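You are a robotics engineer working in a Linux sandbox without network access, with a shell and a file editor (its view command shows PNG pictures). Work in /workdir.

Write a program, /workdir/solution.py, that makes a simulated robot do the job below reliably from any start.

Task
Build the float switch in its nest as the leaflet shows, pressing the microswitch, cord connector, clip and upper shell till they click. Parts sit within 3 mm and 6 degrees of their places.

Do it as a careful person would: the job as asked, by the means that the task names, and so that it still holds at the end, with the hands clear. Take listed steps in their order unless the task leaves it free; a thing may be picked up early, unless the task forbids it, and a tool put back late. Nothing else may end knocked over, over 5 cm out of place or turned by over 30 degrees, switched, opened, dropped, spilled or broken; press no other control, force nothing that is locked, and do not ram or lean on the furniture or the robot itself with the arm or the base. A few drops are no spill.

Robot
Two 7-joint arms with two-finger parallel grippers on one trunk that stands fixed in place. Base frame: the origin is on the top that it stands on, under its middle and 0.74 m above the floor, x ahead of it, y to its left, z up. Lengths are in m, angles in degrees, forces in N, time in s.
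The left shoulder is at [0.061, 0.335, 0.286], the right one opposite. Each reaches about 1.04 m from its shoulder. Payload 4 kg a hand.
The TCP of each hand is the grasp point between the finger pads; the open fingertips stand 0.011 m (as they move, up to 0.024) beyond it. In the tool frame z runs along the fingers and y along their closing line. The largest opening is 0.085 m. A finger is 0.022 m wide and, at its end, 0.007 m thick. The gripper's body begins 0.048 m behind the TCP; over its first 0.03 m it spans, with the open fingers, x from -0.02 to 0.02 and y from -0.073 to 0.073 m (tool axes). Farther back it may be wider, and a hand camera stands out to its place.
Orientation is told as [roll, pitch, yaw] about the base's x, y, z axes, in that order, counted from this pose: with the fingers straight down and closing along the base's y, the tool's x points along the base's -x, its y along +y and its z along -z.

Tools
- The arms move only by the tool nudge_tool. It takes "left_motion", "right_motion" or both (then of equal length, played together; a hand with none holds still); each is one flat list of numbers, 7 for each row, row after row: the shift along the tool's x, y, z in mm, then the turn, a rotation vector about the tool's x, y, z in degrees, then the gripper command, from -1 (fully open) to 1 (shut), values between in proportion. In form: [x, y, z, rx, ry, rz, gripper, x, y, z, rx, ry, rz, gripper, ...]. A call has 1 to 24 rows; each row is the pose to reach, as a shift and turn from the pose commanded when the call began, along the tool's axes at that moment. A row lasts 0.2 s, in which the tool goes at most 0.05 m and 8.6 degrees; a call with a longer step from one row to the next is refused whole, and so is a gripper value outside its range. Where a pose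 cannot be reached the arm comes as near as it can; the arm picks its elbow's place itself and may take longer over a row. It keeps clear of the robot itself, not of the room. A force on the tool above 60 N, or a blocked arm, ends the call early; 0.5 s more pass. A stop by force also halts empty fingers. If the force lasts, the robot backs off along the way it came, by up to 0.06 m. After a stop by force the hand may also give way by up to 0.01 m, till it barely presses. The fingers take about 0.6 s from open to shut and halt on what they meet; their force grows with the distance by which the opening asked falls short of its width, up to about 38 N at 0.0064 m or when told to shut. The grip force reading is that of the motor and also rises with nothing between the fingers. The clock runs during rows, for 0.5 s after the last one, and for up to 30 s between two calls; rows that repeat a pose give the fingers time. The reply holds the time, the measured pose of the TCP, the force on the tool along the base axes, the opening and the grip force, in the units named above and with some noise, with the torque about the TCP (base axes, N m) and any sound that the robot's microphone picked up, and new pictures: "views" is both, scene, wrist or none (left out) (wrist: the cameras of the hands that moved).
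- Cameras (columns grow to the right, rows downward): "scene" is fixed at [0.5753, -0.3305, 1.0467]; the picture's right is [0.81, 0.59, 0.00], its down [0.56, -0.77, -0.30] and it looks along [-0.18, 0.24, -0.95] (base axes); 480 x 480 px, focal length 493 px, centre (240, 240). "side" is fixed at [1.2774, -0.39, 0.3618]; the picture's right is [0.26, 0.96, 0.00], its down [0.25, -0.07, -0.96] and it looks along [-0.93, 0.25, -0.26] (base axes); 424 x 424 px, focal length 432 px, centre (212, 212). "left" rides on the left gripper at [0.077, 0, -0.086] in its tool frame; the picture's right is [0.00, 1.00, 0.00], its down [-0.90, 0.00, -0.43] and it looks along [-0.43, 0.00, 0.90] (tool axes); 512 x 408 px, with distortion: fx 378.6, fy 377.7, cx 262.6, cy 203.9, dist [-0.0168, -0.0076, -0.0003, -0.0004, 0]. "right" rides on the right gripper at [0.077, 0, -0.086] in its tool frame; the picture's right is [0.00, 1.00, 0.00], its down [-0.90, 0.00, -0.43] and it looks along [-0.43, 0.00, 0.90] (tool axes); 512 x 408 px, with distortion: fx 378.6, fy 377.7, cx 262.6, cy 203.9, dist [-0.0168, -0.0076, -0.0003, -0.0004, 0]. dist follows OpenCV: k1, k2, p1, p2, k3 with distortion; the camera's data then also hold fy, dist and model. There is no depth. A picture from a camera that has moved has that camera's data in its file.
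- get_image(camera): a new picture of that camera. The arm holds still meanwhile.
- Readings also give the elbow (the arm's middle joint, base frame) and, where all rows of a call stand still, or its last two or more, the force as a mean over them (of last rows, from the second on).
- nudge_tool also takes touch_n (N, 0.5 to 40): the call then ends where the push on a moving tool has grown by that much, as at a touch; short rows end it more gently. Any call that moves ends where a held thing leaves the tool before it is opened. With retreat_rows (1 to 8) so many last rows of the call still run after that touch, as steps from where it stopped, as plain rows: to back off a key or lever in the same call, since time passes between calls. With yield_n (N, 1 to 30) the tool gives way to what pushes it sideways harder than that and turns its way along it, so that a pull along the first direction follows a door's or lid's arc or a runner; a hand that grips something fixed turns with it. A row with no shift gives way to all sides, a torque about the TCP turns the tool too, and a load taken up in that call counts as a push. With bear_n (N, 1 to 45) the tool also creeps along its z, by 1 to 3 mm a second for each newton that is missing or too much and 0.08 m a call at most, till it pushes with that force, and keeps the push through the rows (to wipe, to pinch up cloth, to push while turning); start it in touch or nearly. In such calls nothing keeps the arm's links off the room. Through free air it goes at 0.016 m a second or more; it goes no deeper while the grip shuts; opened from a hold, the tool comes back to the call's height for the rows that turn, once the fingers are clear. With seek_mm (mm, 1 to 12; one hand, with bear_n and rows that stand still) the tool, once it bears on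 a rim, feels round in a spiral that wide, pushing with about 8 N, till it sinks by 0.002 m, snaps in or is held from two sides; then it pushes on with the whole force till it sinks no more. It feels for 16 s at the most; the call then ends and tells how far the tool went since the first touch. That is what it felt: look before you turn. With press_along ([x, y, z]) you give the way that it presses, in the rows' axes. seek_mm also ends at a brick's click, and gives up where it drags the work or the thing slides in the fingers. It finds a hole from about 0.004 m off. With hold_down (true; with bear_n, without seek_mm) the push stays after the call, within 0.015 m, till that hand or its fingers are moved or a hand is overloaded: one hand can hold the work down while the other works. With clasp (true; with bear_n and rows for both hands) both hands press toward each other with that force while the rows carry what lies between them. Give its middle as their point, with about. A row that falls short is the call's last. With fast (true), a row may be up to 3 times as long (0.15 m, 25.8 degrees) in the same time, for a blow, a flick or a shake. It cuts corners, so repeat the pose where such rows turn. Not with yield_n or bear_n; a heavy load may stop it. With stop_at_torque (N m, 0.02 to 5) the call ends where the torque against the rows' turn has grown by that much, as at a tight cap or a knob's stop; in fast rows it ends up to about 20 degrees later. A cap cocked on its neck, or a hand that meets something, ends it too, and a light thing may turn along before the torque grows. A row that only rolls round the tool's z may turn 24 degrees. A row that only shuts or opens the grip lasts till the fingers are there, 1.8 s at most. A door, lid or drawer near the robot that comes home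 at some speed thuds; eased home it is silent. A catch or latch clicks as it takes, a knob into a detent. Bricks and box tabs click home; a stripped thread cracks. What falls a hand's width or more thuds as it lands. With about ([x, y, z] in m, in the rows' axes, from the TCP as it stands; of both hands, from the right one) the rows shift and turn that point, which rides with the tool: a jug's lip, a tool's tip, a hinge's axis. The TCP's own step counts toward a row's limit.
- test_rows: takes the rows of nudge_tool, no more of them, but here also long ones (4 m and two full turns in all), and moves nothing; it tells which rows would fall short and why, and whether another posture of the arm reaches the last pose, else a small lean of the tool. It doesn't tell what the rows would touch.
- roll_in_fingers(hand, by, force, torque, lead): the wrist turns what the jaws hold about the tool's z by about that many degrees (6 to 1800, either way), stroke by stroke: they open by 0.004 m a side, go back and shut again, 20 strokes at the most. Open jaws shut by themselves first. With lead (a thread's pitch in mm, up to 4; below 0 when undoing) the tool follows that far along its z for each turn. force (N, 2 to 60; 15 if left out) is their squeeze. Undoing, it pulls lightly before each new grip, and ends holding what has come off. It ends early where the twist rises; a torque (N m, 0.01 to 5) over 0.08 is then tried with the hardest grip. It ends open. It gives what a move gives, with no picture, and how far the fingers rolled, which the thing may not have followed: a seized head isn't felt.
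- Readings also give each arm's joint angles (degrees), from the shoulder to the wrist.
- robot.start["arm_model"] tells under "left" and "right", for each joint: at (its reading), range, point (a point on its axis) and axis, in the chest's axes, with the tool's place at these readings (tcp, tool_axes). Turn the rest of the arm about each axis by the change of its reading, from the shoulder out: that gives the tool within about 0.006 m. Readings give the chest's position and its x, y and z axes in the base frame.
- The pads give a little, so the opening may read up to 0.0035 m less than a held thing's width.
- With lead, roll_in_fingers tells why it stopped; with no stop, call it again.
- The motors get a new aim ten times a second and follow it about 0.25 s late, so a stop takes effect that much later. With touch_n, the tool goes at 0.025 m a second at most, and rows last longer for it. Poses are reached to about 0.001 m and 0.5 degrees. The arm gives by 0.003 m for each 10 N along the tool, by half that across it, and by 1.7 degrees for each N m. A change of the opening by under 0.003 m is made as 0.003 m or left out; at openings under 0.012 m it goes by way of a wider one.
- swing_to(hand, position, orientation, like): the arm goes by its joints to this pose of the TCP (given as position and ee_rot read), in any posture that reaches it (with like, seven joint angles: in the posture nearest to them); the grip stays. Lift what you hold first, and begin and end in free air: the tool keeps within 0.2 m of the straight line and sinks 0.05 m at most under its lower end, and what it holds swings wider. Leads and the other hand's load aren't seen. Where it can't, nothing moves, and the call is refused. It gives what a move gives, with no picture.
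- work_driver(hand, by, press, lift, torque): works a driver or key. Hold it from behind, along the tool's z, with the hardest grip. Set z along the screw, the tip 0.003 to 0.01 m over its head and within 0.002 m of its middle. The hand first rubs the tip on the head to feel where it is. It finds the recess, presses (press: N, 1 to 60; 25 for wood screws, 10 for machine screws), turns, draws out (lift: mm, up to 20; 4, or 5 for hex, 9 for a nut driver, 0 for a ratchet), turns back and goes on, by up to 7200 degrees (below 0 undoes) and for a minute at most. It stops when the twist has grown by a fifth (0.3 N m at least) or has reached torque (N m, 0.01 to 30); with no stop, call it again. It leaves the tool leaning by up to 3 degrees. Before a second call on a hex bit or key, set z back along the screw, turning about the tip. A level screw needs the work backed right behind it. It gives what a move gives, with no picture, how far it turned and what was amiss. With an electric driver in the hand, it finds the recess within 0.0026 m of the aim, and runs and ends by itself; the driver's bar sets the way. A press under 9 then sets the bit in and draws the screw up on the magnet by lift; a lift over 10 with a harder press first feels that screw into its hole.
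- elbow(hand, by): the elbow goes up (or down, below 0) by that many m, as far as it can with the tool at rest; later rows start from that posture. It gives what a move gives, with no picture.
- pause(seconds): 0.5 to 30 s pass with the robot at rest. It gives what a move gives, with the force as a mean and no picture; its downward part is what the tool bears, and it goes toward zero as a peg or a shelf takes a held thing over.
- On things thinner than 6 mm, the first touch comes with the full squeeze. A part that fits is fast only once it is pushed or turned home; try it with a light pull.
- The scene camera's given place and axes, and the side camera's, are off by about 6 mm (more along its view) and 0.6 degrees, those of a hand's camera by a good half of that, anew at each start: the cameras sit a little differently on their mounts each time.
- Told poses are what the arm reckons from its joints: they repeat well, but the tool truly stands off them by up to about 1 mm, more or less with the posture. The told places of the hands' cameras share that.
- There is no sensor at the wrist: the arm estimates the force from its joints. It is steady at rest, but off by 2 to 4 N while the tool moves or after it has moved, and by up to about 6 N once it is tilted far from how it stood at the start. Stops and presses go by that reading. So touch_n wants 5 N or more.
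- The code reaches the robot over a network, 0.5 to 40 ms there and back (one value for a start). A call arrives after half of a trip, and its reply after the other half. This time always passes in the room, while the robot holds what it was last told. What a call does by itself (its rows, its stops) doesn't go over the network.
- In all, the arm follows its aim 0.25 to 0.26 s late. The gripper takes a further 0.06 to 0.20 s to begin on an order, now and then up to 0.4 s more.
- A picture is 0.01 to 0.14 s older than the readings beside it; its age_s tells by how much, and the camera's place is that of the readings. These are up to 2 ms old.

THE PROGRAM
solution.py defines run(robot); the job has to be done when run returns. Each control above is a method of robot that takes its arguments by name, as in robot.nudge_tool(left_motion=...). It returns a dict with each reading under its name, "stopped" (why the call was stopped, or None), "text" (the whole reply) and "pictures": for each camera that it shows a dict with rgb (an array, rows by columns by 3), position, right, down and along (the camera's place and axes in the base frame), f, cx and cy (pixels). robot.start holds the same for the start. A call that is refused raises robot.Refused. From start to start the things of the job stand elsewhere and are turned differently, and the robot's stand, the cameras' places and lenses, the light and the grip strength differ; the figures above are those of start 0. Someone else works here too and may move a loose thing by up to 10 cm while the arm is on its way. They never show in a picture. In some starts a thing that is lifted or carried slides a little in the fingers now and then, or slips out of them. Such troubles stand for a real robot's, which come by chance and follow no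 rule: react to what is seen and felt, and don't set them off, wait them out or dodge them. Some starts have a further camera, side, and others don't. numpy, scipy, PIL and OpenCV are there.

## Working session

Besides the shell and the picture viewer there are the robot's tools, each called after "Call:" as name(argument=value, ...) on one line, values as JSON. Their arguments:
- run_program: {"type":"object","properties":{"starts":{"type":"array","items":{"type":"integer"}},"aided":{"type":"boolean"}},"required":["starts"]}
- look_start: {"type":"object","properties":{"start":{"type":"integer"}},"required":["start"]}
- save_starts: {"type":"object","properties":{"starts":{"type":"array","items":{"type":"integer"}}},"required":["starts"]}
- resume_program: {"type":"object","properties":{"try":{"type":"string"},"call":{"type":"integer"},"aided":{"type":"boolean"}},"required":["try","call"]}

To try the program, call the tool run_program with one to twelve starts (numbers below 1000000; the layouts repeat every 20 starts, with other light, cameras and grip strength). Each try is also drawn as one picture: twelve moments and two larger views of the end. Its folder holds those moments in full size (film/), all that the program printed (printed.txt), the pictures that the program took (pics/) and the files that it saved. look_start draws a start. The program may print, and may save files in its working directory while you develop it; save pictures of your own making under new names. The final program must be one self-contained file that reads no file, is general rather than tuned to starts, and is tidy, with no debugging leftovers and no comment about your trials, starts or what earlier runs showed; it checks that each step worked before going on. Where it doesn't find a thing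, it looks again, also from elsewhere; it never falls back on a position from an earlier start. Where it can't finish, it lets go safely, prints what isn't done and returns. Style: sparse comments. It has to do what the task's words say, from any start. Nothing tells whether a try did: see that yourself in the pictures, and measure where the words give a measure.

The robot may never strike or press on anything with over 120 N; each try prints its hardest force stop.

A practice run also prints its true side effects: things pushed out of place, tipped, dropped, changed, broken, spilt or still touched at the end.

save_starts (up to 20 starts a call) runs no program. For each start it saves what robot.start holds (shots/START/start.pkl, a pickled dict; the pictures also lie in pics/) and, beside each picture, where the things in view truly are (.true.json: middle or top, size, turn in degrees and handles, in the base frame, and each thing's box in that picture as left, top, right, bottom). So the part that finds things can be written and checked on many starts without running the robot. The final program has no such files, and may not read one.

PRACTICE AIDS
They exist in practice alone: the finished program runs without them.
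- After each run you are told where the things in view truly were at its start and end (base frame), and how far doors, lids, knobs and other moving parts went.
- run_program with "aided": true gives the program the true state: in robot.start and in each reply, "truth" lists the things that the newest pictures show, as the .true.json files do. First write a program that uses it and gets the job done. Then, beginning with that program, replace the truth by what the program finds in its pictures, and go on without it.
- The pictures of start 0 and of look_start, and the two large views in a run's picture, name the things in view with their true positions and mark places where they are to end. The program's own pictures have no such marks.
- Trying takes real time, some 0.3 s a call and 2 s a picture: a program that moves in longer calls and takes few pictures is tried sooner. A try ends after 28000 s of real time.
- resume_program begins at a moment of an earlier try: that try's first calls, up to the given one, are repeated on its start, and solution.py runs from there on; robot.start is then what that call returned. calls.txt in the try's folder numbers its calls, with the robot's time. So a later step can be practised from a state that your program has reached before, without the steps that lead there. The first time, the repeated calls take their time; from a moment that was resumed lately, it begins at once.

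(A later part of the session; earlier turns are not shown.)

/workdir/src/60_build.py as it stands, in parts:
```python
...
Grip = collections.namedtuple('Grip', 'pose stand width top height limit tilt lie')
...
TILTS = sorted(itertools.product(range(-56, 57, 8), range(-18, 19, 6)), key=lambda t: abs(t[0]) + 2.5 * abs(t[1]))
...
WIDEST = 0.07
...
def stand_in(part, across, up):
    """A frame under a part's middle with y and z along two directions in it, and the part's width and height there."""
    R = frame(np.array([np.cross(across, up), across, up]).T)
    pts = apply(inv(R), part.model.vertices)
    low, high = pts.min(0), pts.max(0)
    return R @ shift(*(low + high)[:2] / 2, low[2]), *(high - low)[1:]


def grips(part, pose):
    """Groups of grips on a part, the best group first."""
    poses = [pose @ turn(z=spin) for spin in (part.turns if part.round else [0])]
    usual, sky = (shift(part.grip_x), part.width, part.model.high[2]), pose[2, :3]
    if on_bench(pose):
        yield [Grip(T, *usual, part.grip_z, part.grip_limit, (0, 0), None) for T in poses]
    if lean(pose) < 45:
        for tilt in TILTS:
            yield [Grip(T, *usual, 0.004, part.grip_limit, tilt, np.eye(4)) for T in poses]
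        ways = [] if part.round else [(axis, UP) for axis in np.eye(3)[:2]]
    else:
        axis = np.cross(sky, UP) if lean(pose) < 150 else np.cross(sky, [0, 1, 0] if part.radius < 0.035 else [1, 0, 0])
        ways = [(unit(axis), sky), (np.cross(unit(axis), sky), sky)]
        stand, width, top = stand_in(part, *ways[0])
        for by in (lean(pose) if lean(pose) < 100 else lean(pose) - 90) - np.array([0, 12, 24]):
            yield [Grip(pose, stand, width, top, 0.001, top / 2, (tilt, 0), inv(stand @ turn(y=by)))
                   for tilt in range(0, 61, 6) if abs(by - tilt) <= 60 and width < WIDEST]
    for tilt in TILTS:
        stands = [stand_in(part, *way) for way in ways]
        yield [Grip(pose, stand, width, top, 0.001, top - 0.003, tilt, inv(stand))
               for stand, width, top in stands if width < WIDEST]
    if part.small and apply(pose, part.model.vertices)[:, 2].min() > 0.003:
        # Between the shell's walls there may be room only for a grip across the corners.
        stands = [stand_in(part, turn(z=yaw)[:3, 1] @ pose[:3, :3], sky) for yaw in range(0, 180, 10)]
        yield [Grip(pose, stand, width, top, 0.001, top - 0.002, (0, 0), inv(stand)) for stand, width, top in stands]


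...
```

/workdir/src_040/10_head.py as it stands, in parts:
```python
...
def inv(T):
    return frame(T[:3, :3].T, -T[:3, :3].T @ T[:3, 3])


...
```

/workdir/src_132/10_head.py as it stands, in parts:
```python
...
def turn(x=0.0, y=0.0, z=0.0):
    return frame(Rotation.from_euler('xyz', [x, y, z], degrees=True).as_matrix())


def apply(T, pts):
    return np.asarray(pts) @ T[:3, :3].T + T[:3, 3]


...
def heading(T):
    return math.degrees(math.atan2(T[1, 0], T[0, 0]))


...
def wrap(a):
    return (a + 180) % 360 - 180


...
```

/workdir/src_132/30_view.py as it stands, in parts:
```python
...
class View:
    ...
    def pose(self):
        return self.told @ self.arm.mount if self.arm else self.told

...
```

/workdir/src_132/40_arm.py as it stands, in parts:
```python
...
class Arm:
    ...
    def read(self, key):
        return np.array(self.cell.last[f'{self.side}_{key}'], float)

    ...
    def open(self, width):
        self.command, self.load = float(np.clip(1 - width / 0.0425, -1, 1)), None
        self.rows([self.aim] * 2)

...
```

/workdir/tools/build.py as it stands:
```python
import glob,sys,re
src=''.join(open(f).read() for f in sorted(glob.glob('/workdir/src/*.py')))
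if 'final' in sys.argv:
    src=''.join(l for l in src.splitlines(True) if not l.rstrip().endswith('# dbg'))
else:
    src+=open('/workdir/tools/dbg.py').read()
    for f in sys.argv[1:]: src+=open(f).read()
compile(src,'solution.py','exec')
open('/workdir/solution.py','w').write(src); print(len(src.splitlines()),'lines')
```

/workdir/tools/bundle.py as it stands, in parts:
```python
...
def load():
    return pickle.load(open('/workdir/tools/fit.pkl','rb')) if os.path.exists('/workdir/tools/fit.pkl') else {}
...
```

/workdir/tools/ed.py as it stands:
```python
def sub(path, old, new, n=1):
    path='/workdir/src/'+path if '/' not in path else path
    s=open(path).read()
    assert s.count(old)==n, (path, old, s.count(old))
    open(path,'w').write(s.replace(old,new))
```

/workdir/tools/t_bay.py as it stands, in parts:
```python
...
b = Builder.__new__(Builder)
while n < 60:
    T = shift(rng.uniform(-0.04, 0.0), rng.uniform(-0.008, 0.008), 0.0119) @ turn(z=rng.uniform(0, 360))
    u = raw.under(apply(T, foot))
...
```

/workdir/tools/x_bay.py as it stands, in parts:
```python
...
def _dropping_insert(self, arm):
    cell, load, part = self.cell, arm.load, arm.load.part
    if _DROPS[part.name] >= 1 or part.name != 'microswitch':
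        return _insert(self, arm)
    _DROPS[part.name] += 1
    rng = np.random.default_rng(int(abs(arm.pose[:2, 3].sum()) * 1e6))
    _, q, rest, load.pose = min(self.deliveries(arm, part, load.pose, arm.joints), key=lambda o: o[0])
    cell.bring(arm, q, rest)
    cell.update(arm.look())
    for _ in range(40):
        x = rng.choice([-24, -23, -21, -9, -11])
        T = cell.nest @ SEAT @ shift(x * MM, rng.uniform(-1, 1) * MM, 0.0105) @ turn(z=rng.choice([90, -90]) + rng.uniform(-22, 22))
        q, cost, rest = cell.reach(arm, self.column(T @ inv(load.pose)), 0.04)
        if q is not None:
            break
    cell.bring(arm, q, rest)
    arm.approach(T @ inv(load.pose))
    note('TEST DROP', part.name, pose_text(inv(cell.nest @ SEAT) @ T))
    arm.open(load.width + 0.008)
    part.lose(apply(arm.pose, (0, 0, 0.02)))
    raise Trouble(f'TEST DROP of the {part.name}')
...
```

```bash
cd /workdir && for s in 380 384 385 387 382; do echo "== $s"; grep -E "TEST|TROUBLE|^astray micro|^grasp|^drag|gripped|=====" runs/138_start$s/notes.txt | cut -c1-190 | sed -n 7,60p; done
```

```text
== 380
TEST DROP microswitch (-24.0 0.6 10.5 | 0.0 0.0 87.8)
TROUBLE Trouble('TEST DROP of the microswitch') 110.6 66
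===== microswitch 110.6 66
astray microswitch score 11.168 share 0.639 [426.  -98.6  16.8] yaw 88.683 lean 178.6 TRUE c(426.0 -101.0 17.0) yaw 89.0 tilt 0 z [0.012, 0.023]
drag right (426.0 -98.6 54.7 | 0.0 0.0 -5.9) [11.6927 -1.2152 -0.    ]
drag touch (426.0 -98.1 45.9 | -0.1 -0.1 -6.1) [-0.7 -0.3  1.9]
drag end (427.9 -98.1 48.3 | -0.2 0.3 -5.9) [-0.1 -0.3  1.5]
TROUBLE Trouble('no hand could grip the microswitch where it lay') 153.9 78
===== microswitch 153.9 78
astray microswitch score 6.211 share 0.397 [441.1 -96.8  28.5] yaw -172.164 lean 81.462 TRUE c(444.0 -98.0 20.0) yaw 88.0 tilt 5 z [0.013, 0.026]
grasp (42, 0) False right width 0.031 lie 0.0
TROUBLE Trouble('the fingers did not close on the microswitch') 199.1 94
===== microswitch 199.1 94
astray microswitch score 10.582 share 0.619 [426.2 -95.6  17. ] yaw 91.652 lean 177.523 TRUE c(427.0 -99.0 17.0) yaw 92.0 tilt 0 z [0.012, 0.023]
drag right (426.2 -95.6 54.9 | 0.0 0.0 -19.9) [11.4993 -4.1697 -0.    ]
drag touch (427.0 -95.4 45.8 | 0.1 0.0 -20.1) [ 0.6 -0.7  6.7]
drag end (435.6 -98.3 45.6 | 0.1 0.1 -19.9) [-0.5 -0.2 -0.7]
TROUBLE Trouble('no hand could grip the microswitch where it lay') 240.4 106
===== microswitch 240.4 106
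astray microswitch score 11.075 share 0.608 [432.6 -96.5  16.7] yaw 92.188 lean 178.116 TRUE c(433.0 -100.0 17.0) yaw 92.0 tilt 0 z [0.012, 0.023]
drag right (432.6 -96.5 54.6 | 0.0 0.0 -33.2) [ 5.0905 -3.3302 -0.    ]
drag touch (432.9 -95.9 45.8 | 0.2 0.0 -33.1) [-0.6 -1.4  6.3]
drag end (434.4 -96.3 45.8 | 0.0 0.1 -33.1) [0.9 0.2 0.4]
TROUBLE Trouble('no hand could grip the microswitch where it lay') 279.3 118
===== microswitch 279.3 118
astray microswitch score 11.357 share 0.615 [434.4 -98.2  16.9] yaw 91.585 lean 178.895 TRUE c(435.0 -102.0 17.0) yaw 92.0 tilt 0 z [0.012, 0.023]
grasp (8, 0) False left width 0.028 lie 0.0
gripped (434.7 -100.5 11.8 | 0.5 0.3 91.1) 0.797 width 0.028 in hand (0.1 -0.0 0.0 | -0.1 -0.3 -0.2)
TROUBLE Trouble('the microswitch slipped out of the fingers') 322.4 135
===== microswitch 322.4 135
astray microswitch score 12.502 share 0.675 [ 435.4 -102.7   16.5] yaw -85.213 lean 177.03 TRUE c(435.0 -101.0 17.0) yaw -85.0 tilt 0 z [0.012, 0.023]
grasp (-16, 0) False right width 0.028 lie 0.0
gripped (434.4 -100.6 11.7 | -0.7 0.3 -85.0) 0.696 width 0.028 in hand (-0.2 -0.0 0.0 | -0.1 -0.5 0.3)
===== microswitch 377.4 157
astray microswitch score 13.656 share 0.737 [ 326.4 -108.     5.5] yaw 0.147 lean 0.126 TRUE c(325.0 -109.0 5.0) yaw 0.0 tilt 0 z [0.0, 0.011]
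grasp (0, 0) True right width 0.028 lie None
gripped (325.7 -107.8 -0.1 | 0.0 -0.1 -0.2) 0.612 width 0.028 in hand (-0.1 0.1 -0.3 | 0.1 0.0 -0.2)
== 384
TEST DROP microswitch (-24.0 -0.6 10.5 | 0.0 0.0 101.1)
TROUBLE Trouble('TEST DROP of the microswitch') 111.5 67
===== microswitch 111.5 67
astray microswitch score 10.645 share 0.602 [481.  -50.9  17.2] yaw 98.753 lean 4.188 TRUE c(479.0 -52.0 17.0) yaw 99.0 tilt 0 z [0.012, 0.023]
drag right (481.0 -50.9 55.8 | 0.0 0.0 1.3) [ 9.0195  0.2076 -0.    ]
drag touch (481.8 -50.6 45.8 | -0.1 -0.1 1.2) [ 0.  -0.6  4.1]
drag end (490.3 -49.8 45.7 | -0.1 -0.1 1.2) [-0.6 -1.5  6.1]
TROUBLE Trouble('no hand could grip the microswitch where it lay') 157.1 78
===== microswitch 157.1 78
astray microswitch score 9.933 share 0.568 [486.2 -53.1  16.2] yaw 101.969 lean 2.059 TRUE c(484.0 -54.0 17.0) yaw 101.0 tilt 0 z [0.012, 0.023]
drag right (486.2 -53.1 54.2 | 0.0 0.0 33.2) [ 3.7997  2.4819 -0.    ]
drag touch (486.4 -52.9 46.3 | 0.1 0.1 33.2) [-0.8 -1.5  4.6]
drag end (489.8 -50.8 46.2 | 0.1 0.0 33.2) [-1.  -1.9  2.3]
TROUBLE Trouble('no hand could grip the microswitch where it lay') 203.1 90
===== microswitch 203.1 90
astray microswitch score 8.999 share 0.546 [486.7 -51.9  15.6] yaw 101.79 lean 6.855 TRUE c(485.0 -54.0 17.0) yaw 101.0 tilt 0 z [0.012, 0.023]
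grasp (-24, 0) False right width 0.028 lie 0.0
gripped (486.1 -50.8 10.6 | -0.2 -6.2 101.3) 0.597 width 0.028 in hand (0.8 -0.2 -0.5 | 0.1 0.3 0.1)
===== microswitch 261.8 115
astray microswitch score 10.488 share 0.631 [492.7  45.7   5.2] yaw 0.699 lean 179.873 TRUE c(488.0 46.0 5.0) yaw 0.0 tilt 0 z [0.0, 0.011]
grasp (0, 0) True right width 0.028 lie None
gripped (491.8 45.5 -0.2 | -0.0 -0.1 0.1) 0.557 width 0.028 in hand (0.3 -0.0 -0.0 | -0.2 -0.1 0.1)
== 385
TEST DROP microswitch (-23.0 0.2 10.5 | 0.0 0.0 72.4)
TROUBLE Trouble('TEST DROP of the microswitch') 109.2 72
===== microswitch 109.2 72
astray microswitch score 13.732 share 0.759 [ 270.9 -270.6   17. ] yaw 30.672 lean 0.699 TRUE c(269.0 -272.0 17.0) yaw 30.0 tilt 0 z [0.012, 0.023]
drag left (270.9 -270.6 54.7 | 0.0 0.0 -44.9) [ 3.2249 -3.2171  0.    ]
drag touch (271.1 -271.4 46.3 | -0.2 0.1 -44.8) [0.3 0.7 4.8]
drag end (273.5 -275.0 46.3 | -0.2 0.0 -44.8) [-1.4  2.9  6.2]
TROUBLE Trouble('no hand could grip the microswitch where it lay') 152.4 83
===== microswitch 152.4 83
astray microswitch score 12.555 share 0.693 [ 273.2 -272.9   17. ] yaw 30.81 lean 178.74 TRUE c(272.0 -274.0 17.0) yaw 31.0 tilt 0 z [0.012, 0.023]
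grasp (24, 0) False left width 0.028 lie 0.0
gripped (272.4 -273.0 12.2 | 0.2 -1.3 30.6) 0.628 width 0.028 in hand (-0.4 0.0 -0.2 | -0.0 0.1 -0.5)
===== microswitch 203.9 105
astray microswitch score 13.974 share 0.813 [ 271.1 -155.3    5.3] yaw -44.271 lean 0.135 TRUE c(270.0 -154.0 5.0) yaw -44.0 tilt 0 z [0.0, 0.011]
grasp (0, 0) True left width 0.028 lie None
gripped (270.6 -154.9 0.0 | 0.0 -0.1 -44.4) 0.758 width 0.028 in hand (-0.3 -0.0 -0.0 | -0.2 0.0 -0.1)
== 387
===== microswitch 116.7 66
grasp (0, 0) True right width 0.028 lie None
gripped (96.6 135.0 0.1 | -0.0 0.3 -166.7) 0.727 width 0.028 in hand (0.0 -0.0 0.0 | -0.0 0.4 -0.6)
TEST DROP microswitch (-23.0 0.6 10.5 | 0.0 0.0 -74.3)
TROUBLE Trouble('TEST DROP of the microswitch') 148.1 83
===== microswitch 148.1 83
astray microswitch score 12.209 share 0.707 [299.5 -27.2  16.9] yaw -161.47 lean 1.198 TRUE c(302.0 -28.0 17.0) yaw -162.0 tilt 0 z [0.012, 0.023]
drag right (299.5 -27.2 54.6 | 0.0 0.0 -92.6) [-0.4183 -9.2694 -0.    ]
drag touch (299.3 -26.7 45.9 | -0.1 -0.1 -92.6) [1.  0.1 0. ]
drag end (299.0 -36.2 45.9 | -0.1 0.0 -92.6) [ 0.4 -0.1  2. ]
TROUBLE Trouble('no hand could grip the microswitch where it lay') 184.3 94
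===== microswitch 184.3 94
astray microswitch score 13.31 share 0.709 [299.9 -29.9  16.6] yaw -161.508 lean 1.534 TRUE c(303.0 -31.0 17.0) yaw -162.0 tilt 0 z [0.012, 0.023]
drag right (299.9 -29.9 54.3 | 0.0 0.0 -97.7) [-0.889 -6.578 -0.   ]
drag touch (300.3 -29.6 45.7 | -0.2 -0.1 -97.9) [ 2.1 -0.9  1. ]
drag end (299.4 -35.7 45.8 | -0.1 0.0 -97.9) [ 0.6 -0.8  1.9]
TROUBLE Trouble('no hand could grip the microswitch where it lay') 223.7 106
===== microswitch 223.7 106
astray microswitch score 12.841 share 0.709 [299.5 -32.   16.4] yaw -161.259 lean 177.726 TRUE c(302.0 -33.0 17.0) yaw -162.0 tilt 0 z [0.012, 0.023]
grasp (16, 0) False left width 0.028 lie 0.0
gripped (301.9 -32.3 11.7 | 0.8 2.2 -162.7) 0.747 width 0.028 in hand (0.0 -0.0 0.2 | -0.1 -0.3 -0.2)
===== microswitch 278.1 129
astray microswitch score 12.736 share 0.74 [397.5  -5.    4.9] yaw -89.158 lean 179.876 TRUE c(398.0 -3.0 5.0) yaw -89.0 tilt 0 z [0.0, 0.011]
grasp (0, 0) True left width 0.028 lie None
gripped (397.4 -4.2 -0.6 | -0.0 -0.1 -89.0) 0.689 width 0.028 in hand (-0.2 0.0 -0.3 | -0.2 -0.0 0.2)
== 382
TEST DROP microswitch (-11.0 -0.7 10.5 | 0.0 0.0 -90.2)
TROUBLE Trouble('TEST DROP of the microswitch') 93.7 65
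===== microswitch 93.7 65
astray microswitch score 12.288 share 0.681 [490.4 -48.5  17. ] yaw -87.741 lean 174.928 TRUE c(492.0 -48.0 17.0) yaw -88.0 tilt 0 z [0.012, 0.023]
grasp (-8, 0) False left width 0.028 lie 0.0
gripped (492.2 -48.4 12.0 | 0.1 2.5 -87.9) 0.828 width 0.028 in hand (0.1 0.0 -0.2 | -0.1 -0.2 -0.2)
===== microswitch 153.3 87
astray microswitch score 15.296 share 0.869 [ 503.8 -153.3    4.8] yaw 0.424 lean 0.134 TRUE c(501.0 -154.0 5.0) yaw 0.0 tilt 0 z [0.0, 0.011]
grasp (0, 0) True right width 0.028 lie None
TROUBLE Trouble('the microswitch is not as it was seen') 181.7 98
===== microswitch 181.7 98
astray microswitch score 11.854 share 0.703 [ 427.5 -164.8    5.1] yaw -4.212 lean 179.878 TRUE c(426.0 -165.0 5.0) yaw -6.0 tilt 0 z [0.0, 0.011]
grasp (0, 0) True left width 0.028 lie None
gripped (427.7 -165.5 -0.2 | 0.0 0.0 -5.6) 0.768 width 0.028 in hand (-0.2 0.0 -0.2 | 0.1 0.4 0.3)
```

```bash
cd /workdir && python3 tools/build.py && sed -i 's/rng.uniform(-0.04, 0.0), rng.uniform(-0.008, 0.008)/rng.uniform(-0.018, -0.012), rng.uniform(-0.002, 0.002)/; s/while n < 60/while n < 120/' tools/t_bay.py && time python3 tools/t_bay.py
```

```text
2115 lines
(-12.2 1.6 11.2 | 0.0 0.0 -63.9) corner 4
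(-12.0 -0.6 22.3 | 180.0 0.0 61.6) corner 6
(-17.1 0.4 22.2 | -180.0 0.0 -109.4) corner 0
(-12.0 1.1 22.1 | 180.0 0.0 -61.0) corner 4
(-12.4 -1.9 10.7 | 0.0 0.0 66.5) corner 4
(-12.1 -1.6 12.4 | 0.0 0.0 59.5) corner 6
(-15.6 -1.6 11.2 | 0.0 0.0 69.2) corner 0
(-12.2 1.4 12.1 | 0.0 0.0 -66.0) corner 4
(-12.5 -1.4 21.3 | 180.0 0.0 61.9) corner 4
(-16.0 -0.8 11.1 | 0.0 0.0 71.4) corner 2
(-15.6 0.7 11.3 | 0.0 0.0 -64.8) corner 2
(-17.4 -0.8 11.3 | 0.0 0.0 71.0) corner 0
(-12.9 -0.4 21.2 | 180.0 0.0 69.0) corner 6
(-14.0 -0.4 11.2 | 0.0 0.0 71.4) corner 6
(-17.1 0.7 21.4 | -180.0 0.0 85.8) corner 0
(-12.6 0.4 11.5 | 0.0 0.0 -108.8) corner 4
(-17.6 -1.9 11.0 | 0.0 0.0 97.7) corner 0
120 103 115
real	0m58.526s
user	0m55.651s
sys	0m0.212s
```

```bash
cd /workdir && sed -e 's/rng.choice(\[-24, -23, -21, -9, -11\])/rng.choice([-12, -13, -11])/; s/rng.uniform(-22, 22)/rng.choice([-1, 1]) * rng.uniform(20, 28)/' tools/x_bay.py > tools/x_corner.py && cat >> tools/x_corner.py <<'EOF'
_grips = grips
def grips(part, pose):
    groups = _grips(part, pose)
    if part.name == 'microswitch' and apply(pose, part.model.vertices)[:, 2].min() > 0.003:
        last = list(groups)[-1]
        yield [g for g in last if abs(wrap(2 * (heading(g.pose @ g.stand) - heading(g.pose)))) > 30]
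    else:
        yield from groups
EOF
python3 tools/build.py tools/x_corner.py
```

```text
2150 lines
```

Call:
run_program(starts=[382,383,384,385,387,388], aided=true)

```text
start 382: the program ran to its end; ended at 291 s after 150 calls; force stops 0; side effects: none; picture: runs/139_start382/film.png
truly, at the start (base frame, m): lower shell middle [0.35, -0.112, 0.009], turned -92.0 degrees; ball cage middle [0.387, 0.141, 0.008], turned -87.0 degrees; striker middle [0.209, 0.006, 0.01], turned -44.0 degrees; steel ball middle [0.564, 0.045, 0.01], turned -83.0 degrees; microswitch middle [0.273, -0.054, 0.005], turned 0.0 degrees; cord connector middle [0.524, 0.041, 0.008], turned -58.0 degrees; cage clip middle [0.723, 0.064, 0.008], turned -30.0 degrees; upper shell middle [0.7, -0.053, 0.014], turned 21.0 degrees; leaflet middle [0.498, 0.31, 0.133], turned -5.0 degrees
truly, at the end (base frame, m): lower shell middle [0.503, -0.05, 0.017], turned 0.0 degrees; ball cage middle [0.387, 0.141, 0.008], turned -87.0 degrees; striker middle [0.209, 0.006, 0.01], turned -44.0 degrees; steel ball middle [0.564, 0.045, 0.01], turned -83.0 degrees; microswitch middle [0.525, -0.05, 0.023], turned 0.0 degrees; cord connector middle [0.524, 0.041, 0.008], turned -58.0 degrees; cage clip middle [0.723, 0.064, 0.008], turned -30.0 degrees; upper shell middle [0.7, -0.053, 0.014], turned 21.0 degrees
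Trouble: TEST DROP of the microswitch
Trouble: the fingers did not close on the microswitch
Trouble: the fingers did not close on the microswitch
The float switch is built.
END sim time 291.4 calls 150 real 306

start 383: the program ran to its end; ended at 239 s after 126 calls; force stops 0; side effects: none; picture: runs/139_start383/film.png
truly, at the start (base frame, m): lower shell middle [0.366, -0.175, 0.009], turned -130.0 degrees; ball cage middle [0.321, -0.013, 0.008], turned -74.0 degrees; striker middle [0.319, 0.103, 0.01], turned -34.0 degrees; steel ball middle [0.739, 0.13, 0.01], turned -36.0 degrees; microswitch middle [0.38, -0.06, 0.005], turned 35.0 degrees; cord connector middle [0.524, -0.183, 0.008], turned 55.0 degrees; cage clip middle [0.537, 0.112, 0.008], turned 80.0 degrees; upper shell middle [0.639, 0.064, 0.014], turned 91.0 degrees; leaflet middle [0.592, 0.299, 0.133], turned -4.0 degrees
truly, at the end (base frame, m): lower shell middle [0.502, -0.05, 0.017], turned 0.0 degrees; ball cage middle [0.321, -0.013, 0.008], turned -74.0 degrees; striker middle [0.319, 0.103, 0.01], turned -34.0 degrees; steel ball middle [0.739, 0.13, 0.01], turned -36.0 degrees; microswitch middle [0.524, -0.05, 0.023], turned 0.0 degrees; cord connector middle [0.524, -0.183, 0.008], turned 55.0 degrees; cage clip middle [0.537, 0.112, 0.008], turned 80.0 degrees; upper shell middle [0.639, 0.064, 0.014], turned 91.0 degrees
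Trouble: TEST DROP of the microswitch
The float switch is built.
END sim time 239.3 calls 126 real 246

start 384: the program ran to its end; ended at 304 s after 151 calls; force stops 0; side effects: none; picture: runs/139_start384/film.png
truly, at the start (base frame, m): lower shell middle [0.324, -0.122, 0.009], turned -131.0 degrees; ball cage middle [0.33, 0.086, 0.008], turned 59.0 degrees; striker middle [0.371, -0.033, 0.01], turned -122.0 degrees; steel ball middle [0.641, -0.205, 0.01], turned -66.0 degrees; microswitch middle [0.496, -0.166, 0.005], turned 162.0 degrees; cord connector middle [0.553, -0.14, 0.008], turned 41.0 degrees; cage clip middle [0.668, 0.073, 0.008], turned 80.0 degrees; upper shell middle [0.414, 0.084, 0.014], turned -93.0 degrees; leaflet middle [0.404, 0.276, 0.133], turned -6.0 degrees
truly, at the end (base frame, m): lower shell middle [0.503, -0.05, 0.017], turned 0.0 degrees; ball cage middle [0.33, 0.086, 0.008], turned 59.0 degrees; striker middle [0.371, -0.033, 0.01], turned -122.0 degrees; steel ball middle [0.641, -0.205, 0.01], turned -66.0 degrees; microswitch middle [0.525, -0.05, 0.023], turned 0.0 degrees; cord connector middle [0.553, -0.14, 0.008], turned 41.0 degrees; cage clip middle [0.668, 0.073, 0.008], turned 80.0 degrees; upper shell middle [0.414, 0.084, 0.014], turned -93.0 degrees
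Trouble: TEST DROP of the microswitch
Trouble: the fingers did not close on the microswitch
Trouble: the fingers did not close on the microswitch
The float switch is built.
END sim time 304.3 calls 151 real 307

start 385: the program crashed; ended at 136 s after 87 calls; force stops 0; side effects: none; picture: runs/139_start385/film.png
truly, at the start (base frame, m): lower shell middle [0.007, -0.187, 0.009], turned 12.0 degrees; ball cage middle [0.406, -0.355, 0.008], turned 54.0 degrees; striker middle [0.128, -0.214, 0.01], turned 89.0 degrees; steel ball middle [0.228, -0.368, 0.01], turned -153.0 degrees; microswitch middle [0.268, -0.091, 0.005], turned -126.0 degrees; cord connector middle [0.501, -0.311, 0.008], turned 19.0 degrees; cage clip middle [0.365, -0.154, 0.008], turned 108.0 degrees; upper shell middle [0.296, -0.534, 0.014], turned 110.0 degrees; leaflet middle [0.544, -0.04, 0.133], turned -53.0 degrees
truly, at the end (base frame, m): ball cage middle [0.406, -0.355, 0.008], turned 54.0 degrees; striker middle [0.128, -0.214, 0.01], turned 89.0 degrees; steel ball middle [0.228, -0.368, 0.01], turned -153.0 degrees; microswitch middle [0.297, -0.151, 0.005], turned -45.0 degrees; cord connector middle [0.501, -0.311, 0.008], turned 19.0 degrees; cage clip middle [0.365, -0.154, 0.008], turned 108.0 degrees; upper shell middle [0.296, -0.534, 0.014], turned 110.0 degrees
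Trouble: the microswitch is not as it was seen
END sim time 136.3 calls 87 real 130
Traceback (most recent call last):
  File "solution.py", line 2111, in run
    _run(spy)
    ~~~~^^^^^
  File "solution.py", line 2048, in run
    Builder(robot).run()
    ~~~~~~~~~~~~~~~~~~^^
  File "solution.py", line 2037, in run
    self.build()
    ~~~~~~~~~~^^
  File "solution.py", line 2033, in build
    self.attempt(self.step, part)
    ~~~~~~~~~~~~^^^^^^^^^^^^^^^^^
  File "solution.py", line 2009, in attempt
    action(*arguments)
    ~~~~~~^^^^^^^^^^^^
  File "solution.py", line 1997, in step
    self.insert(arm)
    ~~~~~~~~~~~^^^^^
  File "solution.py", line 2134, in _dropping_insert
    cell.bring(arm, q, rest)
    ~~~~~~~~~~^^^^^^^^^^^^^^
  File "solution.py", line 1253, in bring
    if np.abs(arm.other.joints - rest)[:6].max() > 2:
              ~~~~~~~~~~~~~~~~~^~~~~~
TypeError: unsupported operand type(s) for -: 'float' and 'NoneType'

start 387: the program ran to its end; ended at 441 s after 198 calls; force stops 0; side effects: none; picture: runs/139_start387/film.png
truly, at the start (base frame, m): lower shell middle [0.163, 0.049, 0.009], turned 22.0 degrees; ball cage middle [0.17, -0.044, 0.008], turned 35.0 degrees; striker middle [0.189, -0.11, 0.01], turned 60.0 degrees; steel ball middle [0.422, 0.036, 0.01], turned 55.0 degrees; microswitch middle [0.099, 0.134, 0.005], turned -166.0 degrees; cord connector middle [0.385, -0.237, 0.008], turned -70.0 degrees; cage clip middle [0.121, -0.172, 0.008], turned 24.0 degrees; upper shell middle [0.435, -0.084, 0.014], turned -114.0 degrees; leaflet middle [0.639, -0.073, 0.133], turned -87.0 degrees
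truly, at the end (base frame, m): lower shell middle [0.3, -0.052, 0.017], turned -90.0 degrees; ball cage middle [0.17, -0.044, 0.008], turned 35.0 degrees; striker middle [0.189, -0.11, 0.01], turned 60.0 degrees; steel ball middle [0.422, 0.036, 0.01], turned 55.0 degrees; microswitch middle [0.3, -0.075, 0.023], turned -90.0 degrees; cord connector middle [0.385, -0.237, 0.008], turned -70.0 degrees; cage clip middle [0.121, -0.172, 0.008], turned 24.0 degrees; upper shell middle [0.435, -0.084, 0.014], turned -114.0 degrees
Trouble: the lower shell is not as it was seen
Trouble: TEST DROP of the microswitch
Trouble: the fingers did not close on the microswitch
Trouble: the fingers did not close on the microswitch
Trouble: the fingers did not close on the microswitch
Trouble: the fingers did not close on the microswitch
Trouble: the fingers did not close on the microswitch
The float switch is built.
END sim time 440.9 calls 198 real 433

start 388: the program ran to its end; ended at 282 s after 143 calls; force stops 0; side effects: none; picture: runs/139_start388/film.png
truly, at the start (base frame, m): lower shell middle [0.147, -0.121, 0.009], turned -99.0 degrees; ball cage middle [0.419, 0.028, 0.008], turned 77.0 degrees; striker middle [0.272, -0.134, 0.01], turned 108.0 degrees; steel ball middle [0.472, -0.055, 0.01], turned -112.0 degrees; microswitch middle [0.081, -0.164, 0.005], turned -112.0 degrees; cord connector middle [0.31, 0.033, 0.008], turned 69.0 degrees; cage clip middle [0.508, 0.067, 0.008], turned 62.0 degrees; upper shell middle [0.406, -0.206, 0.014], turned -16.0 degrees; leaflet middle [0.42, 0.278, 0.133], turned 11.0 degrees
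truly, at the end (base frame, m): lower shell middle [0.303, -0.05, 0.017], turned 0.0 degrees; ball cage middle [0.419, 0.028, 0.008], turned 77.0 degrees; striker middle [0.272, -0.134, 0.01], turned 108.0 degrees; steel ball middle [0.472, -0.055, 0.01], turned -112.0 degrees; microswitch middle [0.325, -0.05, 0.023], turned 0.0 degrees; cord connector middle [0.31, 0.033, 0.008], turned 69.0 degrees; cage clip middle [0.508, 0.067, 0.008], turned 62.0 degrees; upper shell middle [0.406, -0.206, 0.014], turned -16.0 degrees
Trouble: the lower shell slipped out of the fingers
Trouble: TEST DROP of the microswitch
The float switch is built.
END sim time 281.6 calls 143 real 266
```

```bash
cd /workdir && for s in 382 384 387 383; do echo "== $s"; awk '/TEST DROP micro/{f=1} f' runs/139_start$s/notes.txt | grep -E "TEST|TROUBLE|^astray micro|^grasp|^drag|gripped|stopped|^track" | cut -c1-170 | head -28; done; python3 - <<'EOF'
import pickle,numpy as np
for s in (382,384,387):
    st,log=pickle.load(open(f'/workdir/runs/139_start{s}/log.pkl','rb'))
    for i,(k,a,o) in enumerate(log):
        if k=='nudge_tool':
            m=[v for kk,v in a.items() if 'motion' in kk][0]; side=[kk for kk in a if 'motion' in kk][0][:-7]
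            if len(m)==14 and m[6]==1: print(s,i,'close',o[side+'_width'],o[side+'_contact_force'],o[side+'_position'])
EOF
```

```text
== 382
TEST DROP microswitch (-12.0 -0.4 10.5 | 0.0 0.0 66.7)
TROUBLE Trouble('TEST DROP of the microswitch') 103.4 65
astray microswitch score 10.82 share 0.639 [490.4 -49.5  17.6] yaw 67.251 lean 179.067 TRUE c(491.0 -52.0 17.0) yaw 67.0 tilt 0 z [0.012, 0.023]
grasp (0, 0) False right width 0.032 lie 0.933
track (490.0 -50.3 12.5 | -0.2 0.3 67.5) 0.687
track (490.0 -50.4 12.5 | 0.1 -1.0 67.4) 0.71
TROUBLE Trouble('the fingers did not close on the microswitch') 138.0 78
astray microswitch score 10.369 share 0.575 [491.3 -48.9  17. ] yaw 66.638 lean 176.976 TRUE c(492.0 -52.0 17.0) yaw 67.0 tilt 0 z [0.012, 0.023]
grasp (0, 0) False left width 0.032 lie 3.024
track (493.0 -50.2 11.8 | 1.6 1.9 68.1) 0.751
track (493.0 -49.7 12.1 | 1.2 -0.4 68.0) 0.762
TROUBLE Trouble('the fingers did not close on the microswitch') 179.6 92
astray microswitch score 12.548 share 0.681 [495.5 -48.5  18.1] yaw 69.113 lean 178.201 TRUE c(494.0 -51.0 17.0) yaw 69.0 tilt 0 z [0.012, 0.023]
grasp (0, 0) False left width 0.032 lie 1.799
track (494.4 -49.1 12.9 | -0.2 -1.6 69.6) 0.806
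track (494.8 -49.1 12.6 | 0.1 -1.7 69.4) 0.741
gripped (495.0 -49.1 12.6 | 0.1 -1.6 69.6) 0.716 width 0.032 in hand (0.3 0.1 0.1 | 0.2 0.2 0.0)
astray microswitch score 15.241 share 0.811 [ 503.4 -153.2    5.5] yaw -20.564 lean 0.122 TRUE c(501.0 -153.0 5.0) yaw -21.0 tilt 0 z [0.0, 0.011]
grasp (0, 0) True left width 0.028 lie None
track (502.7 -152.8 0.4 | 0.0 -0.1 -20.5) 0.819
track (502.7 -152.9 0.2 | 0.0 -0.1 -20.6) 0.757
gripped (502.6 -152.5 0.1 | -0.0 -0.0 -20.5) 0.741 width 0.028 in hand (-0.2 0.1 -0.1 | 0.1 -0.0 0.2)
== 384
TEST DROP microswitch (-12.0 -0.0 10.5 | 0.0 0.0 62.6)
TROUBLE Trouble('TEST DROP of the microswitch') 109.7 67
astray microswitch score 9.852 share 0.571 [494.2 -50.2  16.8] yaw 61.004 lean 177.767 TRUE c(491.0 -51.0 17.0) yaw 62.0 tilt 0 z [0.012, 0.023]
grasp (0, 0) False right width 0.032 lie 2.233
track (493.5 -51.1 11.7 | 0.1 2.1 62.2) 0.473
track (493.6 -51.2 11.6 | 0.6 2.0 62.3) 0.489
TROUBLE Trouble('the fingers did not close on the microswitch') 144.1 80
astray microswitch score 10.011 share 0.564 [494.4 -50.   16.8] yaw 60.74 lean 3.829 TRUE c(491.0 -51.0 17.0) yaw 61.0 tilt 0 z [0.012, 0.023]
grasp (0, 0) False right width 0.032 lie 3.829
track (494.0 -50.3 11.5 | -0.1 -3.6 60.8) 0.669
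track (493.8 -50.1 11.6 | -0.6 -3.1 61.4) 0.618
TROUBLE Trouble('the fingers did not close on the microswitch') 180.5 93
astray microswitch score 10.242 share 0.585 [493.9 -50.7  16.2] yaw 61.553 lean 4.255 TRUE c(491.0 -51.0 17.0) yaw 61.0 tilt 0 z [0.012, 0.023]
grasp (0, 0) False right width 0.032 lie 4.255
track (493.9 -50.9 11.2 | 0.3 4.3 62.3) 0.482
track (493.4 -51.2 11.2 | 0.5 4.4 62.6) 0.449
gripped (493.4 -51.1 11.2 | 0.5 4.5 62.4) 0.405 width 0.032 in hand (-0.4 -0.3 -0.6 | -0.2 0.2 -0.4)
astray microswitch score 10.749 share 0.613 [492.7  45.    4.7] yaw -29.291 lean 179.876 TRUE c(489.0 47.0 5.0) yaw -30.0 tilt 0 z [0.0, 0.011]
grasp (0, 0) True right width 0.028 lie None
track (492.3 45.3 -0.6 | -0.0 -0.1 -29.2) 0.665
track (491.8 45.5 -0.8 | -0.0 -0.1 -29.6) 0.646
gripped (491.6 45.3 -0.9 | -0.0 -0.1 -29.4) 0.592 width 0.028 in hand (-0.3 -0.0 0.0 | -0.1 -0.1 0.0)
   [nudge_tool t=289.2] stopped in row 14 (right hand): the force on the tool changed by as much as was asked; the commanded pose now lies on the row's line, as far along
== 387
TEST DROP microswitch (-13.0 1.0 10.5 | 0.0 0.0 68.0)
TROUBLE Trouble('TEST DROP of the microswitch') 142.4 75
astray microswitch score 12.869 share 0.737 [298.9 -38.8  17.1] yaw -21.023 lean 0.77 TRUE c(298.0 -40.0 17.0) yaw -21.0 tilt 0 z [0.012, 0.023]
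grasp (0, 0) False right width 0.031 lie 0.77
track (298.1 -38.5 12.0 | -0.6 -0.1 -20.6) 0.858
track (298.1 -38.6 11.8 | -0.2 -0.4 -20.8) 0.785
TROUBLE Trouble('the fingers did not close on the microswitch') 177.1 88
astray microswitch score 12.154 share 0.658 [298.5 -37.1  16.8] yaw -20.079 lean 177.595 TRUE c(297.0 -38.0 17.0) yaw -21.0 tilt 0 z [0.012, 0.023]
grasp (0, 0) False left width 0.032 lie 2.405
track (298.8 -38.3 11.7 | -0.7 -1.9 -20.3) 0.826
track (298.6 -37.9 11.7 | -0.4 -1.1 -20.5) 0.784
TROUBLE Trouble('the fingers did not close on the microswitch') 218.6 102
astray microswitch score 10.975 share 0.598 [297.9 -39.3  17. ] yaw -17.986 lean 176.192 TRUE c(297.0 -39.0 17.0) yaw -18.0 tilt 0 z [0.012, 0.023]
grasp (0, 0) False left width 0.032 lie 3.808
track (296.9 -38.9 11.8 | 0.8 3.0 -18.1) 0.779
track (297.2 -39.2 12.0 | 0.3 1.7 -18.2) 0.74
TROUBLE Trouble('the fingers did not close on the microswitch') 253.3 115
astray microswitch score 11.612 share 0.629 [298.9 -38.3  17. ] yaw -17.852 lean 178.868 TRUE c(297.0 -38.0 17.0) yaw -18.0 tilt 0 z [0.012, 0.023]
grasp (0, 0) False left width 0.032 lie 1.132
track (298.1 -38.2 12.0 | 0.7 -1.4 -17.9) 0.729
track (298.2 -37.9 12.1 | 0.7 -2.0 -17.9) 0.757
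TROUBLE Trouble('the fingers did not close on the microswitch') 288.5 128
astray microswitch score 12.254 share 0.66 [299.4 -39.3  17.6] yaw -18.147 lean 2.275 TRUE c(298.0 -39.0 17.0) yaw -18.0 tilt 0 z [0.012, 0.023]
grasp (0, 0) False right width 0.031 lie 2.275
track (298.0 -37.8 12.3 | 0.8 -2.0 -17.8) 0.791
track (298.2 -37.6 11.9 | 0.6 -1.9 -17.6) 0.808
TROUBLE Trouble('the fingers did not close on the microswitch') 328.1 142
astray microswitch score 12.199 share 0.658 [299.  -36.7  16.7] yaw -17.663 lean 179.407 TRUE c(298.0 -37.0 17.0) yaw -18.0 tilt 0 z [0.012, 0.023]
== 383
TEST DROP microswitch (-11.0 0.8 10.5 | 0.0 0.0 -68.4)
TROUBLE Trouble('TEST DROP of the microswitch') 121.7 70
astray microswitch score 11.364 share 0.639 [495.2 -48.8  17. ] yaw -67.616 lean 2.059 TRUE c(494.0 -47.0 17.0) yaw -68.0 tilt 0 z [0.012, 0.023]
grasp (0, 0) False left width 0.032 lie 2.059
track (494.9 -48.0 11.9 | -0.5 -1.6 -67.9) 0.732
track (494.7 -48.0 11.8 | -0.3 -1.0 -67.9) 0.641
gripped (494.2 -48.2 11.8 | -0.3 -1.0 -68.3) 0.607 width 0.032 in hand (0.2 -0.1 -0.4 | 0.1 0.0 -0.6)
astray microswitch score 11.119 share 0.623 [478.6  58.5   4.7] yaw -157.521 lean 179.872 TRUE c(480.0 59.0 5.0) yaw -158.0 tilt 0 z [0.0, 0.011]
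grasp (0, 0) True left width 0.028 lie None
track (479.4 59.2 -0.5 | -0.0 -0.1 -157.8) 0.691
track (479.7 59.4 -0.8 | -0.0 -0.1 -157.7) 0.684
gripped (479.5 59.2 -0.8 | 0.0 -0.1 -157.6) 0.609 width 0.028 in hand (-0.2 -0.1 -0.2 | 0.0 -0.1 0.1)
   [nudge_tool t=228.2] stopped in row 13 (left hand): the force on the tool changed by as much as was asked; the commanded pose now lies on the row's line, as far along 
382 34 close 0.0525 [-0.5, -1.9, 1.2] [0.3503, -0.0878, 0.0273]
382 42 close 0.0525 [2.0, -1.3, 0.9] [0.4787, -0.0495, 0.0439]
382 56 close 0.0281 [1.2, -0.1, 0.3] [0.2745, -0.0537, 0.0292]
382 76 close 0.0 [-0.4, -2.1, 4.2] [0.4907, -0.0512, 0.0466]
382 90 close 0.0 [-1.8, -0.4, 5.3] [0.4915, -0.051, 0.0465]
382 103 close 0.0317 [-0.4, 0.1, 1.0] [0.495, -0.0487, 0.0422]
382 124 close 0.0281 [-1.4, -0.4, 1.3] [0.5025, -0.1525, 0.0291]
382 132 close 0.0281 [-0.9, -0.4, 0.5] [0.5268, -0.0492, 0.0569]
382 138 close 0.0 [0.7, -0.1, 0.2] [0.527, -0.0497, 0.0817]
384 35 close 0.0525 [-0.3, -0.5, 0.6] [0.3405, -0.105, 0.0276]
384 43 close 0.0525 [0.0, -0.4, -0.2] [0.4794, -0.0505, 0.044]
384 58 close 0.0281 [1.1, 0.2, -0.1] [0.4955, -0.1666, 0.0298]
384 78 close 0.0 [0.9, -0.5, 4.0] [0.493, -0.0513, 0.0468]
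384 91 close 0.0 [-0.3, -0.5, 4.2] [0.4927, -0.0497, 0.0468]
384 104 close 0.032 [0.2, 0.1, 0.9] [0.4925, -0.0504, 0.0428]
384 125 close 0.0281 [0.2, 0.1, 0.2] [0.4904, 0.0454, 0.0292]
384 133 close 0.0281 [0.1, 0.0, 0.4] [0.5273, -0.0502, 0.0577]
384 139 close 0.0 [-0.1, -0.6, -1.7] [0.5273, -0.0508, 0.0816]
387 43 close 0.0524 [0.0, 0.1, 1.7] [0.1953, 0.1068, 0.0285]
387 51 close 0.0524 [0.0, -0.7, 0.5] [0.2996, -0.0283, 0.0446]
387 66 close 0.0281 [1.7, 0.3, -0.8] [0.0973, 0.1341, 0.0293]
387 86 close 0.0 [2.4, -1.1, 3.6] [0.2991, -0.0396, 0.0466]
387 100 close 0.0 [0.3, -0.3, 3.6] [0.2991, -0.0388, 0.0464]
387 113 close 0.0 [-1.1, 0.5, 4.5] [0.2971, -0.0383, 0.0465]
387 126 close 0.0 [1.0, 1.0, 4.9] [0.2982, -0.0369, 0.0464]
387 140 close 0.0 [0.5, 0.4, 5.1] [0.2998, -0.0378, 0.0464]
387 153 close 0.0313 [1.6, -0.4, 0.2] [0.2996, -0.0378, 0.0417]
387 175 close 0.0281 [0.2, 0.6, 1.0] [0.399, -0.0052, 0.0287]
387 183 close 0.0281 [-0.5, 0.1, 1.4] [0.2998, -0.0753, 0.0567]
387 189 close 0.0 [0.6, -0.8, 0.2] [0.2998, -0.0752, 0.0815]
```

```bash
cd /workdir && python3 - <<'EOF'
import pickle,numpy as np
for s,idx in ((382,(76,90,103)),(384,(78,104)),(387,(86,100,153))):
    st,log=pickle.load(open(f'/workdir/runs/139_start{s}/log.pkl','rb'))
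    for i in idx:
        k,a,o=log[i]; side=[kk for kk in a if 'motion' in kk][0][:-7]
        p=log[i-1][2]
        print(s,i,'before',p[side+'_position'],p[side+'_ee_rot'],p[side+'_width'],p[side+'_contact_force'],'after',o[side+'_position'],o[side+'_width'])
EOF
```

```text
382 76 before [0.4907, -0.0516, 0.0444] [-0.7, -1.9, 100.1] 0.0484 [0.2, -1.6, 0.1] after [0.4907, -0.0512, 0.0466] 0.0
382 90 before [0.4915, -0.0507, 0.0447] [-1.7, -2.2, 91.5] 0.0484 [-0.9, 1.0, -0.7] after [0.4915, -0.051, 0.0465] 0.0
382 103 before [0.4949, -0.0486, 0.0419] [-0.4, 0.2, -89.6] 0.0403 [-0.7, 0.2, 0.4] after [0.495, -0.0487, 0.0422] 0.0317
384 78 before [0.4925, -0.0515, 0.0452] [0.2, -0.4, 101.2] 0.0484 [0.5, 0.9, -0.9] after [0.493, -0.0513, 0.0468] 0.0
384 104 before [0.4925, -0.0504, 0.0427] [0.4, -0.1, 91.2] 0.04 [0.3, -0.2, 0.5] after [0.4925, -0.0504, 0.0428] 0.032
387 86 before [0.2983, -0.0398, 0.0442] [0.1, 0.9, -160.0] 0.0473 [2.0, -1.3, -0.5] after [0.2991, -0.0396, 0.0466] 0.0
387 100 before [0.299, -0.0382, 0.0449] [-1.0, -0.6, -170.4] 0.0479 [-0.4, 0.5, 1.5] after [0.2991, -0.0388, 0.0464] 0.0
387 153 before [0.2996, -0.0378, 0.0415] [-0.4, -0.1, 179.3] 0.0393 [1.3, -0.3, -0.3] after [0.2996, -0.0378, 0.0417] 0.0313
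```

```bash
cd /workdir && python3 - <<'EOF'
exec(open('tools/ed.py').read())
sub('60_build.py', """    for tilt in TILTS:
        stands = [stand_in(part, *way) for way in ways]
        yield [Grip(pose, stand, width, top, 0.001, top - 0.003, tilt, inv(stand))
               for stand, width, top in stands if width < WIDEST]
    if part.small and apply(pose, part.model.vertices)[:, 2].min() > 0.003:
        # Between the shell's walls there may be room only for a grip across the corners.
        stands = [stand_in(part, turn(z=yaw)[:3, 1] @ pose[:3, :3], sky) for yaw in range(0, 180, 10)]
        yield [Grip(pose, stand, width, top, 0.001, top - 0.002, (0, 0), inv(stand)) for stand, width, top in stands]
""", """    groups = [(ways, tilt) for tilt in TILTS]
    if part.small and apply(pose, part.model.vertices)[:, 2].min() > 0.003:
        # Between the shell's walls there may be room only for a grip across the corners.
        groups.append(([(turn(z=yaw)[:3, 1] @ pose[:3, :3], sky) for yaw in range(0, 180, 10)], (0, 0)))
    for ways, tilt in groups:
        stands = [stand_in(part, *way) for way in ways]
        yield [Grip(pose, stand, width, top, 0.001, top - 0.003, tilt, inv(stand))
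               for stand, width, top in stands if width < WIDEST]
""")
EOF
python3 tools/build.py && python3 tools/t_bay.py; python3 tools/build.py tools/x_corner.py
```

```text
2115 lines
(-12.2 1.6 11.2 | 0.0 0.0 -63.9) corner 4
(-12.0 -0.6 22.3 | 180.0 0.0 61.6) corner 6
(-17.1 0.4 22.2 | -180.0 0.0 -109.4) corner 0
(-12.0 1.1 22.1 | 180.0 0.0 -61.0) corner 4
(-12.4 -1.9 10.7 | 0.0 0.0 66.5) corner 0
(-12.1 -1.6 12.4 | 0.0 0.0 59.5) corner 6
(-15.6 -1.6 11.2 | 0.0 0.0 69.2) corner 0
(-12.2 1.4 12.1 | 0.0 0.0 -66.0) corner 4
(-12.5 -1.4 21.3 | 180.0 0.0 61.9) corner 4
(-16.0 -0.8 11.1 | 0.0 0.0 71.4) corner 2
(-15.6 0.7 11.3 | 0.0 0.0 -64.8) corner 2
(-17.4 -0.8 11.3 | 0.0 0.0 71.0) corner 0
(-12.9 -0.4 21.2 | 180.0 0.0 69.0) corner 6
(-14.0 -0.4 11.2 | 0.0 0.0 71.4) corner 6
(-17.1 0.7 21.4 | -180.0 0.0 85.8) corner 0
(-12.6 0.4 11.5 | 0.0 0.0 -108.8) corner 4
(-17.6 -1.9 11.0 | 0.0 0.0 97.7) corner 0
120 103 114
2150 lines
```

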